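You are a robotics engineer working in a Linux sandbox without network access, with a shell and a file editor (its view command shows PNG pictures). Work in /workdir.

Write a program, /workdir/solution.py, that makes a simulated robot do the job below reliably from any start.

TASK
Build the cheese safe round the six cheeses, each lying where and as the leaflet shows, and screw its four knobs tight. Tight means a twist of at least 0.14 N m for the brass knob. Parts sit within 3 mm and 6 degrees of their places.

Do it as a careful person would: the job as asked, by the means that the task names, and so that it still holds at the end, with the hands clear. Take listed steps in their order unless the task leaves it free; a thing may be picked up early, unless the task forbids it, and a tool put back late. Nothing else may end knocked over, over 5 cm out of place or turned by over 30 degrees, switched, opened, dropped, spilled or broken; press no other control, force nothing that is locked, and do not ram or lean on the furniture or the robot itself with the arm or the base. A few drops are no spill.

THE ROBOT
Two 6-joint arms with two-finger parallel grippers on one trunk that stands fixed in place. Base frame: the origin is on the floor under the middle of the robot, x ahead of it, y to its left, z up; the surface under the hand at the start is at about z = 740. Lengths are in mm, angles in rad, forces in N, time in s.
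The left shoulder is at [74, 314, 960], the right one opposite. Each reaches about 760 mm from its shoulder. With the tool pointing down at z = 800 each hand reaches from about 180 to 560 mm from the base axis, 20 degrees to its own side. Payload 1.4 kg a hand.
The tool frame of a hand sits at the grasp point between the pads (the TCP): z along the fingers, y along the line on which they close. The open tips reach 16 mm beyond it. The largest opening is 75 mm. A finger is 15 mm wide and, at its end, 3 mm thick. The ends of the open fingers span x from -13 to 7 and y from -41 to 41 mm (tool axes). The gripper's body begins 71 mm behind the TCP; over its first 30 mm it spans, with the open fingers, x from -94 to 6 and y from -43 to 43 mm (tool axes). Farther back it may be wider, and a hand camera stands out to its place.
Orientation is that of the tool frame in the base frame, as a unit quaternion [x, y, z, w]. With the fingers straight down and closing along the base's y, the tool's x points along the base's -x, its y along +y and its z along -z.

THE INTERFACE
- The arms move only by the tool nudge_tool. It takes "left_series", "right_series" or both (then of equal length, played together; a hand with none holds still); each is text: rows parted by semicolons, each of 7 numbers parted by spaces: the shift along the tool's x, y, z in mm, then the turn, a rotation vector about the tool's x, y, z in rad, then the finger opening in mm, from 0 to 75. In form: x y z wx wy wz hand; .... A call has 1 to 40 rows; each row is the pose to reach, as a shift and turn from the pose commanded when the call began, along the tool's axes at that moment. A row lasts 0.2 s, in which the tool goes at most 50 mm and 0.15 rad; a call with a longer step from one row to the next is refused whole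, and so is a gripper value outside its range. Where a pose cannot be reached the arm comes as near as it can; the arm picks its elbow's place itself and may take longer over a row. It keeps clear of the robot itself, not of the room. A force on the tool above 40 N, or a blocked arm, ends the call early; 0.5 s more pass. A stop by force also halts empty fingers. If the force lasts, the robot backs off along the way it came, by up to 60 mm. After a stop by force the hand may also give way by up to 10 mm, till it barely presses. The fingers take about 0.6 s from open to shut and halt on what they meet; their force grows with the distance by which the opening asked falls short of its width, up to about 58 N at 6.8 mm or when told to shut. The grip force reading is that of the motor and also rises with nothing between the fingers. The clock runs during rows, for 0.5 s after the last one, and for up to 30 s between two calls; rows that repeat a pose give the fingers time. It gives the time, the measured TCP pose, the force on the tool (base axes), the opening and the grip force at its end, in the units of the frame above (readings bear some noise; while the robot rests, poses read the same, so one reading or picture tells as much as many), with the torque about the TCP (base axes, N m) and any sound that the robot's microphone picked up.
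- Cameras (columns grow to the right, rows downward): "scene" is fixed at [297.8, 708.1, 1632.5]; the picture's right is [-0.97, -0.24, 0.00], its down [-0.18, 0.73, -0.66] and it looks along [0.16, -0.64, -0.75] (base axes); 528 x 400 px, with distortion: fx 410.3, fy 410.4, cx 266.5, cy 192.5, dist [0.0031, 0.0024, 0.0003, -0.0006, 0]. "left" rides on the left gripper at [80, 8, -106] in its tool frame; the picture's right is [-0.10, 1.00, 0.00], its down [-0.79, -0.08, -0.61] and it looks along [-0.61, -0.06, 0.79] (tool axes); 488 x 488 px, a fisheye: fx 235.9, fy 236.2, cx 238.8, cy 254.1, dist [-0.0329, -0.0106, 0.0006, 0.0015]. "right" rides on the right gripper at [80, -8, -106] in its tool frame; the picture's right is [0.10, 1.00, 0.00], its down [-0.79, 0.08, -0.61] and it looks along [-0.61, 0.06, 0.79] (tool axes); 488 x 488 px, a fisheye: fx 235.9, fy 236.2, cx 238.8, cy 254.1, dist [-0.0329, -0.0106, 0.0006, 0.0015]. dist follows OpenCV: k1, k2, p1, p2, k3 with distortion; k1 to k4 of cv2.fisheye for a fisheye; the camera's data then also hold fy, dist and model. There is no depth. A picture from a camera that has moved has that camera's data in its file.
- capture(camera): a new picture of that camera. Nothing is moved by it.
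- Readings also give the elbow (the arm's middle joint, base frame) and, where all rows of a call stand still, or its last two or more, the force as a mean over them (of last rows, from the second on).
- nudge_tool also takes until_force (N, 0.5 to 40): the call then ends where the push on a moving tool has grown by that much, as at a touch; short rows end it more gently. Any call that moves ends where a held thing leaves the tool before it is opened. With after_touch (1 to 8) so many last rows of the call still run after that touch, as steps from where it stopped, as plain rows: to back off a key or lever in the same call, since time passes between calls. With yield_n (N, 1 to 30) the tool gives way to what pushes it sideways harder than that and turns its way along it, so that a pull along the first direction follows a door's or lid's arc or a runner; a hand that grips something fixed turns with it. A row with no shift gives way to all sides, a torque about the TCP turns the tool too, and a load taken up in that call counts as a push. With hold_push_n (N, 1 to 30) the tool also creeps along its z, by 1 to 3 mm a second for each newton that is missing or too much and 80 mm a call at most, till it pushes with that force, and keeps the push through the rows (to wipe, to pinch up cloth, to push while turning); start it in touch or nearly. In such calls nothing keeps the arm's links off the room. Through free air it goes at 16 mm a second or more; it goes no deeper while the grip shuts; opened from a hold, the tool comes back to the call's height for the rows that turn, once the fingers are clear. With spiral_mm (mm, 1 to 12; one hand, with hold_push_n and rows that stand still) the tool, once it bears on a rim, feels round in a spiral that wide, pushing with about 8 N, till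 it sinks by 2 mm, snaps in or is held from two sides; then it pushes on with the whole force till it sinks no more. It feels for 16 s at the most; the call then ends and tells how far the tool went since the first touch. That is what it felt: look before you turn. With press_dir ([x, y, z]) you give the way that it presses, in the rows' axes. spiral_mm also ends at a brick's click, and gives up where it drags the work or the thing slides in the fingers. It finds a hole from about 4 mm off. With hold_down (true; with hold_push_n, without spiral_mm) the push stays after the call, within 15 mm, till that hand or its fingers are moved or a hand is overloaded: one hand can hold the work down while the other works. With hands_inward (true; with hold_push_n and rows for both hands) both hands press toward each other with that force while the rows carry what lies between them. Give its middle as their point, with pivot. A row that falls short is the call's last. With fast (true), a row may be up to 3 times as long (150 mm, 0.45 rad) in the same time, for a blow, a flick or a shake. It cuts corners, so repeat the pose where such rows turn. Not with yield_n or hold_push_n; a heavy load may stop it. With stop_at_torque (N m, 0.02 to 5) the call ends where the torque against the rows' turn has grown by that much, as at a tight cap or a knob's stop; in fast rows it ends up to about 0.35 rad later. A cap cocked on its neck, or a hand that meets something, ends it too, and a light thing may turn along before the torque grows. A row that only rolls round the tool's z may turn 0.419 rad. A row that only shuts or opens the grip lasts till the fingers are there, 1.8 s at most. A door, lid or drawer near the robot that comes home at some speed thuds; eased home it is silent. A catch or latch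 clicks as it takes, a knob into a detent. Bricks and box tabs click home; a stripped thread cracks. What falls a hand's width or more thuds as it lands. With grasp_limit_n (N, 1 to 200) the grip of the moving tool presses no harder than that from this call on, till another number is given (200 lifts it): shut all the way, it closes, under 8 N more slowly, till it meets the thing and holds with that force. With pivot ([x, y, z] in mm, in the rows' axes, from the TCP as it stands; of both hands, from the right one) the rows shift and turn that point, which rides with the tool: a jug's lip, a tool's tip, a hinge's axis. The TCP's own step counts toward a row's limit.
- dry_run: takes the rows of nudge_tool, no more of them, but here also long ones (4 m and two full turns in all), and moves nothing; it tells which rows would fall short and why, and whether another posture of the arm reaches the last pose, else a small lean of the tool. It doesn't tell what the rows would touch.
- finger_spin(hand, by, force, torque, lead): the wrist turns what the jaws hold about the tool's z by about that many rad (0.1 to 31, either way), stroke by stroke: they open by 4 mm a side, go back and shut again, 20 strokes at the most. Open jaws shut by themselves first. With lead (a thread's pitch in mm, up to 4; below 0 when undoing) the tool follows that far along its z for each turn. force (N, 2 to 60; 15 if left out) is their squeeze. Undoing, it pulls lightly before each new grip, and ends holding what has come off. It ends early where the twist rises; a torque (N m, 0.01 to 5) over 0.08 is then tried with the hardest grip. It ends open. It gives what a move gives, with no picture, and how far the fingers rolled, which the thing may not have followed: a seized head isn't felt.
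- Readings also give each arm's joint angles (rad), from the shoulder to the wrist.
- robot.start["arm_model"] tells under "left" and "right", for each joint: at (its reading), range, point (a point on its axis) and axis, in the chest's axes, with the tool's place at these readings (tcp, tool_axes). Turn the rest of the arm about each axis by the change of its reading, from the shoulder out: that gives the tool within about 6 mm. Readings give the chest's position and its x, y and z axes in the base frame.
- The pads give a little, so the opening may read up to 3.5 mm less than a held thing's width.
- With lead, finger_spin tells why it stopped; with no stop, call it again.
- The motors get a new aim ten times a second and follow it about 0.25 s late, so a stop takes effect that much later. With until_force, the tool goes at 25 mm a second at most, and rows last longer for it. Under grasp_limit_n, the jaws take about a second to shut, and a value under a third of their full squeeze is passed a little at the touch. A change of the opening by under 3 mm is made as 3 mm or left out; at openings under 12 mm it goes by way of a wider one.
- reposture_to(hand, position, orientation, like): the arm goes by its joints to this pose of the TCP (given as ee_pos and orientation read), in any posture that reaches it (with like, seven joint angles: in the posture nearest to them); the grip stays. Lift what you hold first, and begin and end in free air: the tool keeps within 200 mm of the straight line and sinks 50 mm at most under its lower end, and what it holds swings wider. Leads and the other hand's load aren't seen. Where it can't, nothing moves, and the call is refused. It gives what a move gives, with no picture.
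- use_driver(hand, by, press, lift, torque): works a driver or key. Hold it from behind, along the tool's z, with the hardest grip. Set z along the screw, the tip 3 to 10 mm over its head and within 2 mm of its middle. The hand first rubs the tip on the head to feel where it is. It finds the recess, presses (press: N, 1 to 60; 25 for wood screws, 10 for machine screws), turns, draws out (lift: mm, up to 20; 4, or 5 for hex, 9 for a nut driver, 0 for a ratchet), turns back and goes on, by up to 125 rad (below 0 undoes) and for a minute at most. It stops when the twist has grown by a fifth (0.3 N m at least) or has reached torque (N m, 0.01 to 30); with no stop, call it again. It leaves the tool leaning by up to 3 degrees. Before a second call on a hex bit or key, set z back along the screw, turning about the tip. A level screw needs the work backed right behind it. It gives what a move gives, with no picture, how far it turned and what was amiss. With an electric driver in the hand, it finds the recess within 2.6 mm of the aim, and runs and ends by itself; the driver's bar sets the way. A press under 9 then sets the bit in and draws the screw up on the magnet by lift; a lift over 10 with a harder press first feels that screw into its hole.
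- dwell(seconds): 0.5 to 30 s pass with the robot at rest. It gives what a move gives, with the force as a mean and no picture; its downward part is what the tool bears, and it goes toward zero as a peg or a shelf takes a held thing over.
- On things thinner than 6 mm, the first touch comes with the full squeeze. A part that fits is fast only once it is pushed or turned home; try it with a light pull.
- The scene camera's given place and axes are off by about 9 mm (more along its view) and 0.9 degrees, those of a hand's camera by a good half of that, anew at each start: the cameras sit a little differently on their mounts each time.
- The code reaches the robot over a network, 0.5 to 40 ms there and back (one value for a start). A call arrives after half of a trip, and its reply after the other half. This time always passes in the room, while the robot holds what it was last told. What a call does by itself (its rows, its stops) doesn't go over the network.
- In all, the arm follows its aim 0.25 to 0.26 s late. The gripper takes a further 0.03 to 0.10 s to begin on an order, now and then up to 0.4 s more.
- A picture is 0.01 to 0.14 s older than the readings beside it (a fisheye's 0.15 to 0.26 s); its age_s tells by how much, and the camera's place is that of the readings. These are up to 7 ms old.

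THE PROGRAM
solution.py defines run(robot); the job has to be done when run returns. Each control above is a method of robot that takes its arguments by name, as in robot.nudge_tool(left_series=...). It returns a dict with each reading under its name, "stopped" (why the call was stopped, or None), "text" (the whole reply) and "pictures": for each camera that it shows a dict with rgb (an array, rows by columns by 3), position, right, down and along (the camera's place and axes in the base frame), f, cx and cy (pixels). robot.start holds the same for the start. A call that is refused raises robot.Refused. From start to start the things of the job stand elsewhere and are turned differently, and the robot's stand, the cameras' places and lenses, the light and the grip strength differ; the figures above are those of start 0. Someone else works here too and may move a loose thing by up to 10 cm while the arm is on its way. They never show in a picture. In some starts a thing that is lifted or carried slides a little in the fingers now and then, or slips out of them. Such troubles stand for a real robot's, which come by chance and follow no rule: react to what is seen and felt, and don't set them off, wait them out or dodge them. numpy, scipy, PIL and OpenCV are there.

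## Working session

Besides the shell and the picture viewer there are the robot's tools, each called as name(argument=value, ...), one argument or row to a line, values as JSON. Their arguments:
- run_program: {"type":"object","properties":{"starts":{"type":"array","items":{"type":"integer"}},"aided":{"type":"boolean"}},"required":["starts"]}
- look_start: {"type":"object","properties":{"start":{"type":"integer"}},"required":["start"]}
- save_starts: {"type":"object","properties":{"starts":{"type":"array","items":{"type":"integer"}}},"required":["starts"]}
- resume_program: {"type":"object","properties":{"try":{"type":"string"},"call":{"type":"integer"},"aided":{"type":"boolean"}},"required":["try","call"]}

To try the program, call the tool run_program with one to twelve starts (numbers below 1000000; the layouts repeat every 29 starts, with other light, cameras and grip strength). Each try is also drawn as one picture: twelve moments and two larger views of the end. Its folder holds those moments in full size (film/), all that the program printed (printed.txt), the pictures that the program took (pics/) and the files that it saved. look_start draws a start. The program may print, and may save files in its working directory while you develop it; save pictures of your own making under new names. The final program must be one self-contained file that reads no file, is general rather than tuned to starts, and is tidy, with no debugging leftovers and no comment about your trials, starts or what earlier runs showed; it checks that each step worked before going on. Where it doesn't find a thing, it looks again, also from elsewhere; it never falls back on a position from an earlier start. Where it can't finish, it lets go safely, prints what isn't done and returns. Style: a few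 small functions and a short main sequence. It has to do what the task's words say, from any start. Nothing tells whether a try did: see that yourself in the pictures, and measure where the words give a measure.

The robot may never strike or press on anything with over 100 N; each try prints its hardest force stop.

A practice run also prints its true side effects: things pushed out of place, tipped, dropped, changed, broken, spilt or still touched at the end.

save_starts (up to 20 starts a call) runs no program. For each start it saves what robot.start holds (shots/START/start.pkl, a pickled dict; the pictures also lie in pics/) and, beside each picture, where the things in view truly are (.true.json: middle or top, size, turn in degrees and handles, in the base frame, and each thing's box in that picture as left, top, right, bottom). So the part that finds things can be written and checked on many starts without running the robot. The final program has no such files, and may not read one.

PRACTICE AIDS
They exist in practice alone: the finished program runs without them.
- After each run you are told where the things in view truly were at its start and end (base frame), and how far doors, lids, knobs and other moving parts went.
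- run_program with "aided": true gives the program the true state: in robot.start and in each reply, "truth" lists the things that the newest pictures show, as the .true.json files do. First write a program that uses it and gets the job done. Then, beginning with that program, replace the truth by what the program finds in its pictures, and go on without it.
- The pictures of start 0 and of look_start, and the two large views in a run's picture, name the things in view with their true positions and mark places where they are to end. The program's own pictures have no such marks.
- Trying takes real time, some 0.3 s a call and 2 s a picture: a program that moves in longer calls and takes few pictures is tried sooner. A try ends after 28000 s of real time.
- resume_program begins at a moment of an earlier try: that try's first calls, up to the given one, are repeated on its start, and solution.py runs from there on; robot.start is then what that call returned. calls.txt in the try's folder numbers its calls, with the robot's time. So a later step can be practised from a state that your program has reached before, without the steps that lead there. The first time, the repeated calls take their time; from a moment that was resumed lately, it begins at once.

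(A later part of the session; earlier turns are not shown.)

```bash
    if not thing.known or thing.parent is not job.base:
        return False
    shift, turn = min((gap(thing.local(), T) for T in alike(thing.kind, place)), key=lambda miss: miss[1])
    return shift < 12 if thing.kind in DEPTH else shift < 1.9 + slack and (turn < (3.5 + slack) * DEG or TURNS.get(thing.kind) == 12)


def left_to_do(job, kind, slack=0.0):
    """The things of a kind that are not in a place, and the places that are not filled."""
    return ([t for t in job.all(kind) if not any(sits(job, t, T, slack) for T in PLACES[kind])],
            [T for T in PLACES[kind] if not any(sits(job, t, T, slack) for t in job.all(kind))])


def next_move(job, kind):
    """Pairs the things of a kind with their places, and tells which to move first, where to and how."""
    things, places = left_to_do(job, kind)
    moves = [[plan_move(job, thing, alike(kind, job.base.pose() @ T)) for T in places] for thing in things]
    order = least_sum(np.minimum([[move.cost for move in row] for row in moves], DETOUR + 3))[1]

    def urgency(option):
        thing, place, move = option
        near, far = (np.linalg.norm(T[:2, 3] - (60, 300)) for T in (thing.pose(), job.base.pose() @ place))
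        return (near if kind in PANELS else 1000 * (move.cost > DETOUR + 3) - far) - 2000 * (thing.parent is None)
    return min(((things[i], places[j], moves[i][j]) for j, i in enumerate(order)), key=urgency)


def install(job, kind):
    """Brings one more thing of a kind to its place; by way of the table, if no grasp suits both ends."""
    thing, place, move = next_move(job, kind)
    for detours in range(2):
        if move.cost > (DETOUR + 3 if thing.parent is not job.base and not detours else 40):
            set_aside(job, thing, alike(kind, job.base.pose() @ place))
            move = plan_move(job, thing, alike(kind, job.base.pose() @ place))
    local = min(alike(kind, place), key=lambda T: gap(job.base.pose() @ T, move.goal)[1]) if move.arm else None
    arm = pick(job, move, thing)
    for attempt in range(2):
        try:
            return plug(job, arm, local) if kind in DEPTH else lay(job, arm, job.base, local)
        except Trouble as trouble:
            note("trouble", trouble)
            draw_back(job, arm)
            if attempt or not arm.held:
                raise


def place_all(job, kind):
    """Brings all things of a kind to their places, and sets right what has come to lie askew."""
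    for attempt in range(len(PLACES[kind]) + 4):
        if not left_to_do(job, kind, 0.3 * max(attempt - 1, 0))[0]:
            return
        persist(job, install, kind)
    raise Trouble("the %s won't sit in its place" % kind)


# ---------------------------------------------------------------- the knobs

STROKES = np.array([[pinch((0, 0, 13), yaw, tilt) for yaw in range(360, -360, -10)] for tilt in range(-20, 41, 10)])
TIGHT = 0.19  # N m, with a margin over the 0.14 asked for


def stroke_angles(arm, places):
    """For each tilt of the hand, the longest stroke round a knob in degrees, less a little for the tilt."""
    free, run, longest = arm.reach(places[..., None, None, :, :] @ STROKES) > 0.1, 0, 0
    for k in range(free.shape[-1]):
        run = (run + 10) * free[..., k]
        longest = np.maximum(longest, run)
    return np.minimum(longest - 10, 220) - np.abs(np.arange(-20, 41, 10))


def plan_stroke(job, place):
    """The arm and the run of tool poses that turn a knob farthest in one stroke."""
    arm = max(job.arms, key=lambda arm: stroke_angles(arm, place).max())
    tools = place @ STROKES[stroke_angles(arm, place).argmax()]
    stops = np.flatnonzero(np.r_[True, arm.reach(tools) <= 0.1, True])
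    k = np.diff(stops).argmax()
    if stops[k + 1] - stops[k] < 6:
        raise Trouble("a knob is out of reach")
    return arm, tools[stops[k]:stops[k + 1] - 1]


def wrench(arm, path):
    """Turns the knob on slowly with a full grip, and tells the twist that it bears."""
    arm.grip(55)
    play({arm: [fk(arm.side, q) for q in np.linspace(path[0], path[1], 4)]})
    twists = []
    for k in (1, 2, 3):
        arm.follow(path[k:k + 2], 0.5)
        twists.append(arm.reply[arm.hand + "_moment"][2])
    return twists


def screw(job, knob):
    """Screws a knob down stroke by stroke till it is tight; the pads slip before the thread could strip."""
    seat = min(PLACES["knob"], key=lambda T: gap(T, knob.local())[0])
    arm, tools = plan_stroke(job, flat(*knob.pose()[:2, 3], (job.base.pose() @ seat)[2, 3]))
    note("SCREW", arm.hand, len(tools) * 10 - 10, np.arccos(-tools[0][2, 2]) / DEG)
    job.make_way(arm)
    arm.opening, before = 33.0, knob.pose()
    for T in (tools[-1], tools[0]):
        job.go(arm, above(T, 30))
        observe(arm, knob, *[t for t in job.base.with_riders() if t is not knob])
    path = np.array([arm.joints_for(T) for T in shifted(tools, (knob.pose() - before)[:3, 3] * (1, 1, 0))])
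    arm.glide(fk(arm.side, path[0]))
    for stroke in range(int(3600 / (10 * len(path) - 10)) + 2):
        arm.grip(FORCE["knob"])
        if abs(arm.width - 21) > 3:
            raise Trouble("the fingers missed a knob")
        snug = arm.follow(path, 2, stop_at_torque=0.15)
        k = np.linalg.norm(path - arm.q, axis=1).argmin()
        note("  stroke", stroke, k, snug, arm.width, arm.reply[arm.hand + "_moment"][2], arm.lag())
        arm.open(33)
        arm.follow(np.vstack([ik(arm.side, arm.aim)[0], path[k::-1]]), 2)
        if snug:
            twists = wrench(arm, path)
            note("  twists", twists, "after turns", (stroke * (len(path) - 1) + k) / 36)
            arm.open(33)
            arm.follow(path[4::-1], 2)
            if np.median(twists) > TIGHT:
                knob.put(job.base, flat(*knob.local()[:2, 3], seat[2, 3]), spread(1, 1, 3, 1, 1, 0))
                arm.line(above(arm.pose(), 35))
                observe(arm, knob, job.roof)
                note("  knob at", brief(inv(seat) @ knob.local()))
                return
    raise Trouble("a knob doesn't come tight")


# ---------------------------------------------------------------- the job

def build(job):
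    rack_home = job.rack.pose()
    for kind in PLACES:
        if kind == "long" and job.all("long")[-1].parent is job.rack:
            persist(job, turn_rack, rack_home)
        place_all(job, kind)
        checkpoint(job, kind)
    for knob in job.all("knob"):
        persist(job, screw, knob)


def stand_clear(job):
    """Sets down what the hands hold and parks them."""
    for arm in job.arms:
        try:
            draw_back(job, arm)
            if arm.held:
                put_down(job, arm)
            job.park(arm)
        except Trouble as trouble:
            print("The %s hand could not be parked: %s" % (arm.hand, trouble))


def run(robot):
    job = Job(robot)
    survey(job)
    try:
        persist(job, bring_base)
        build(job)
    except Trouble as trouble:
        print("Not done:", trouble)
    stand_clear(job)
EOF
cat > src/x2.py <<'EOF'
def experiment(robot, job):
    stage = json.load(open("/workdir/tmp/conf.json")).get("load", "ck_none.pkl").split("ck_")[-1][:-4]
    if job is None:
        job = Job(robot); survey(job); checkpoint(job, "survey")
    for arm in job.arms:
        arm.__dict__.setdefault("blocked", []); arm.reply = robot.start if stage != "none" else arm.reply
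    job.__dict__.setdefault("rack", job.things[4])
    try:
        if stage in ("none", "survey", "cleared"):
            persist(job, bring_base); checkpoint(job, "based")
        build(job)
        note("ALL DONE")
    except Trouble as trouble:
        note("NOT DONE", trouble); checkpoint(job, "failed")
    stand_clear(job)
    for t in job.things:
        if t.parent is job.base: note("final", t.kind, brief(t.local()))
EOF
python - <<'EOF'
from ed import *
sub('x_log','k.pop("pictures", None); k.pop("truth", None)','k.pop("pictures", None)','''        if isinstance(o, Spy): return "robot"''','''        if isinstance(o, Spy): return "robot"
        if isinstance(o, dict) and "left_ee_pos" in o and "pictures" in o: return "start"''','return Spy.robot if k == "robot" else','return Spy.robot if k == "robot" else getattr(Spy.robot, "start", None) if k == "start" else')
EOF
cat > fake.py <<'EOF'
"""Offline dry run of the planning with perfect arms: python fake.py run start [checkpoint]"""
import dev,sys,time
from dev import *
G=vars(dev); LOG=[]
class R:
    class Refused(Exception): pass
def play(moves,rest=1,**o):
    for arm,aims in moves.items():
        last=arm.aim
        for T in aims:
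            d,a=gap(last,T); last=T
            assert d<=(150 if o.get('fast') else 50) and a<=(.45 if o.get('fast') else .15),(d,a)
            if ik(arm.side,T)[1]<-.01: raise Trouble('FAKE out of reach %.2f'%ik(arm.side,T)[1])
        G['simt']+=.2*(len(aims)+rest)+.5
        arm.aim=aims[-1]; w=arm.opening or getattr(arm,'want',21)
        arm.set_reading(ik(arm.side,arm.aim)[0],w); arm.reply={arm.hand+'_moment':[0,0,.3],arm.hand+'_grip_force':0}
    if 'stop_at_torque' in o: G['simt']+=100; return True
    return False
def observe(arm,thing,*o): return .8
real_reach=dev.reach_for
def reach_for(job,arm,thing,g):
    real_reach(job,arm,thing,g); arm.want=8 if thing.kind in PANELS and GRASPS[thing.kind].width[g]<13 else GRASPS[thing.kind].width[g]
real_screw=dev.screw
def screw(job,knob):
    for a in job.arms: a.want=21
    real_screw(job,knob)
def note(*a):
    if str(a[0]).split()[0] in('PICK','TROUBLE','trouble','site','PULL','RACK','SCREW','NOT','SEARCH'): LOG.append(' '.join(str(round(float(x),1) if isinstance(x,(float,np.floating)) else x) for x in a))
G.update(play=play,observe=observe,reach_for=reach_for,screw=screw,note=note,checkpoint=lambda *a:0,print=lambda *a:0,simt=0,search=lambda job:0)
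def dry(run,s,name='survey'):
    job=ck(run,name,s); LOG.clear(); G['simt']=0; t=time.time()
    job.__dict__.setdefault("rack", job.things[4])
    for a in job.arms: a.robot=R; a.__dict__.setdefault('blocked',[])
    for th in job.missing(): print('missing',th.kind); job.things.remove(th)
    try:
        if name=='survey': dev.persist(job,dev.bring_base)
        dev.build(job); dev.stand_clear(job); res='ok'
    except Trouble as e: res='FAILED %s'%e
    picks=[l.split() for l in LOG if l.startswith('PICK')]
    print(s,res,'picks',len(picks),'sim %d cpu %d'%(G['simt'],time.time()-t),[l for l in LOG if l.startswith('site')][:1],[l[5:] for l in LOG if l.startswith(('RACK','SCREW'))],sorted({l for l in LOG if l.lower().startswith('trouble')}),flush=True)
    return job
if __name__=='__main__':
    for s in sys.argv[2].split(','):
        dry(int(sys.argv[1]),int(s))
        if len(sys.argv)>3: print('\n'.join(LOG))
EOF
timeout 550 python fake.py 20 11 v 2>&1 | cut -c1-200 | tail -60
```

```text
11 ok picks 27 sim 1385 cpu 24 ['site [360.   20.  740.    0.    0.   89.8] 22.7 599'] ['1.5 1.5 [0. 0. 0. 0. 0. 0.]', ' left 220 0.0', ' left 230 0.0', ' left 220 0.0', ' right 220 0.0'] []
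site [360.   20.  740.    0.    0.   89.8] 22.7 599
PICK knob 3.2 right 184 tilt 20.0 [256.   87.5] -> [ 426. -508.  740.    0.    0.  180.]
PICK knob 3.0 right 40 tilt 20.0 [325.4 -72.4] -> [ 405. -592.  740.    0.    0.  -30.]
PICK yellow 2.8 left 139 tilt 20.0 [376.2  51.9] -> [405. 542. 740.   0.   0. 120.]
PICK heart 3.2 right 36 tilt 10.0 [ 385.7 -174.9] -> [ 321. -550.  740.    0.    0.    0.]
PICK pyramid 3.8 right 72 tilt 40.0 [386.4 168. ] -> [ 531. -508.  740.   -0.   -0.  -90.]
PICK square 3.0 left 12 tilt 20.0 [394.1 -58.2] -> [300. 605. 740.   0.   0. 120.]
PICK knob 3.3 left 211 tilt 20.0 [529.1 149.9] -> [510. 542. 740.   0.   0.  30.]
PULL 5 (np.int64(68), np.int64(111)) 1.9
PICK pyramid 1.3 right 66 tilt 20.0 [ 531. -508.] -> [359.9  20.  764.    0.    0.   -0.2]
PICK white 4.0 left 6 tilt 40.0 [679.7 140.4] -> [359.7 -32.  764.   -0.   -0.  -90.2]
PICK yellow 2.1 left 68 tilt 30.0 [405. 542.] -> [360.1  72.  764.    0.    0.   59.8]
PICK shelf 1.3 right 13 tilt 20.0 [ 318.9 -366.2] -> [359.9  20.  764.   -0.   -0.  -90.2]
PICK heart 1.2 right 39 tilt 20.0 [ 321. -550.] -> [359.7 -32.  820.    0.    0.   89.8]
PICK log 3.9 left 68 tilt 20.0 [259.2 406.5] -> [359.9  20.  820.   -0.   -0.  -90.2]
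PICK square 1.5 left 12 tilt 20.0 [300.  604.9] -> [360.1  72.  820.   -0.   -0.  -90.2]
PICK post 1.9 left 14 tilt 30.0 [365.4 288.3] -> [434.6 -80.2 764.    0.    0.   89.8]
PICK post 1.4 left 31 tilt 20.0 [375.1 239.5] -> [284.6 -79.7 764.    0.    0.   -0.2]
PICK post 1.3 left 13 tilt 20.0 [355.  338.1] -> [435.2 119.8 764.    0.    0.  179.8]
PICK post 1.3 left 3 tilt 10.0 [345.1 387.2] -> [285.2 120.3 764.   -0.   -0.  -90.2]
PICK short 1.7 left 36 tilt 20.0 [458.  312.7] -> [360.2 120.  764.    0.    0.   -0.2]
PICK short 2.3 left 45 tilt 30.0 [495.9 313.9] -> [359.6 -80.  764.    0.    0.   -0.2]
RACK 1.5 1.5 [0. 0. 0. 0. 0. 0.]
PICK long 2.1 left 108 tilt 20.0 [534.2 314.9] -> [284.9  20.3 764.    0.    0.   89.8]
PICK long 2.4 left 46 tilt 31.5 [572.1 315.8] -> [434.9  19.8 764.   -0.   -0.  -90.2]
PICK roof 1.2 right 193 tilt 20.0 [ 536.7 -312.5] -> [359.9  20.  874.    0.    0.   89.8]
PICK knob 1.8 right 149 tilt 30.0 [ 426. -508.] -> [434.6 -80.2 884.    0.    0.  -30.2]
PICK knob 1.7 right 194 tilt 30.0 [ 405. -592.] -> [284.6 -79.7 884.    0.    0.  119.8]
PICK knob 2.0 left 112 tilt 20.0 [352.2 459.5] -> [ 435.2  119.8  884.    -0.    -0.  -120.2]
PICK knob 2.0 left 4 tilt 20.0 [510. 542.] -> [285.2 120.3 884.    0.    0.  -30.2]
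SCREW left 220 0.0
SCREW left 230 0.0
SCREW left 220 0.0
SCREW right 220 0.0
```

```bash
cd /workdir && ls && wc -l src/*.py && cat go.sh build.sh fake.py
```

```text
ba.py
boot.py
build.sh
det.py
dev.py
dev0.py
dims.py
ed.py
fake.py
fit2.py
fit3.py
fit4.py
fitarm.py
go.sh
kin.py
lay.py
old
pics
runs
shots
solution.py
src
start0
study.py
tmp
tools.py
z.py
   135 src/a_math.py
   198 src/b_shapes.py
   303 src/c_belief.py
    26 src/cam0.py
   157 src/d_find.py
    16 src/e1.py
   120 src/e_motion.py
   161 src/f_plan.py
   356 src/g_job.py
   384 src/h_main.py
    75 src/k.py
    35 src/x0.py
    22 src/x1.py
    17 src/x2.py
    57 src/x2_panels.py
    77 src/x3.py
    60 src/x_log.py
  2199 total
#!/bin/bash
# usage: go.sh experiment [run checkpoint [start]]
cd /workdir; ./build.sh $1 >/dev/null
if [ -n "$2" ]; then d=$(ls -d runs/$(printf %03d $2)_start${4:-*}); echo "{\"load\": \"/workdir/$d/ck_$3.pkl\"}" > tmp/conf.json; echo $d $(grep "CHECKPOINT $3\$" $d/notes.txt); else echo '{}' > tmp/conf.json; fi
#!/bin/bash
# usage: build.sh [experiment file]
cd /workdir
if [ -n "$1" ]; then cat src/[a-h]_*.py src/x_log.py src/$1.py > solution.py; else cat src/[a-h]_*.py > solution.py; fi
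python -c "import ast;ast.parse(open('solution.py').read())"; wc -l solution.py
"""Offline dry run of the planning with perfect arms: python fake.py run start [checkpoint]"""
import dev,sys,time
from dev import *
G=vars(dev); LOG=[]
class R:
    class Refused(Exception): pass
def play(moves,rest=1,**o):
    for arm,aims in moves.items():
        last=arm.aim
        for T in aims:
            d,a=gap(last,T); last=T
            assert d<=(150 if o.get('fast') else 50) and a<=(.45 if o.get('fast') else .15),(d,a)
            if ik(arm.side,T)[1]<-.01: raise Trouble('FAKE out of reach %.2f'%ik(arm.side,T)[1])
        G['simt']+=.2*(len(aims)+rest)+.5
        arm.aim=aims[-1]; w=arm.opening or getattr(arm,'want',21)
        arm.set_reading(ik(arm.side,arm.aim)[0],w); arm.reply={arm.hand+'_moment':[0,0,.3],arm.hand+'_grip_force':0}
    if 'stop_at_torque' in o: G['simt']+=100; return True
    return False
def observe(arm,thing,*o): return .8
real_reach=dev.reach_for
def reach_for(job,arm,thing,g):
    real_reach(job,arm,thing,g); arm.want=8 if thing.kind in PANELS and GRASPS[thing.kind].width[g]<13 else GRASPS[thing.kind].width[g]
real_screw=dev.screw
def screw(job,knob):
    for a in job.arms: a.want=21
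    real_screw(job,knob)
def note(*a):
    if str(a[0]).split()[0] in('PICK','TROUBLE','trouble','site','PULL','RACK','SCREW','NOT','SEARCH'): LOG.append(' '.join(str(round(float(x),1) if isinstance(x,(float,np.floating)) else x) for x in a))
G.update(play=play,observe=observe,reach_for=reach_for,screw=screw,note=note,checkpoint=lambda *a:0,print=lambda *a:0,simt=0,search=lambda job:0)
def dry(run,s,name='survey'):
    job=ck(run,name,s); LOG.clear(); G['simt']=0; t=time.time()
    job.__dict__.setdefault("rack", job.things[4])
    for a in job.arms: a.robot=R; a.__dict__.setdefault('blocked',[])
    for th in job.missing(): print('missing',th.kind); job.things.remove(th)
    try:
        if name=='survey': dev.persist(job,dev.bring_base)
        dev.build(job); dev.stand_clear(job); res='ok'
    except Trouble as e: res='FAILED %s'%e
    picks=[l.split() for l in LOG if l.startswith('PICK')]
    print(s,res,'picks',len(picks),'sim %d cpu %d'%(G['simt'],time.time()-t),[l for l in LOG if l.startswith('site')][:1],[l[5:] for l in LOG if l.startswith(('RACK','SCREW'))],sorted({l for l in LOG if l.lower().startswith('trouble')}),flush=True)
    return job
if __name__=='__main__':
    for s in sys.argv[2].split(','):
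        dry(int(sys.argv[1]),int(s))
        if len(sys.argv)>3: print('\n'.join(LOG))
```

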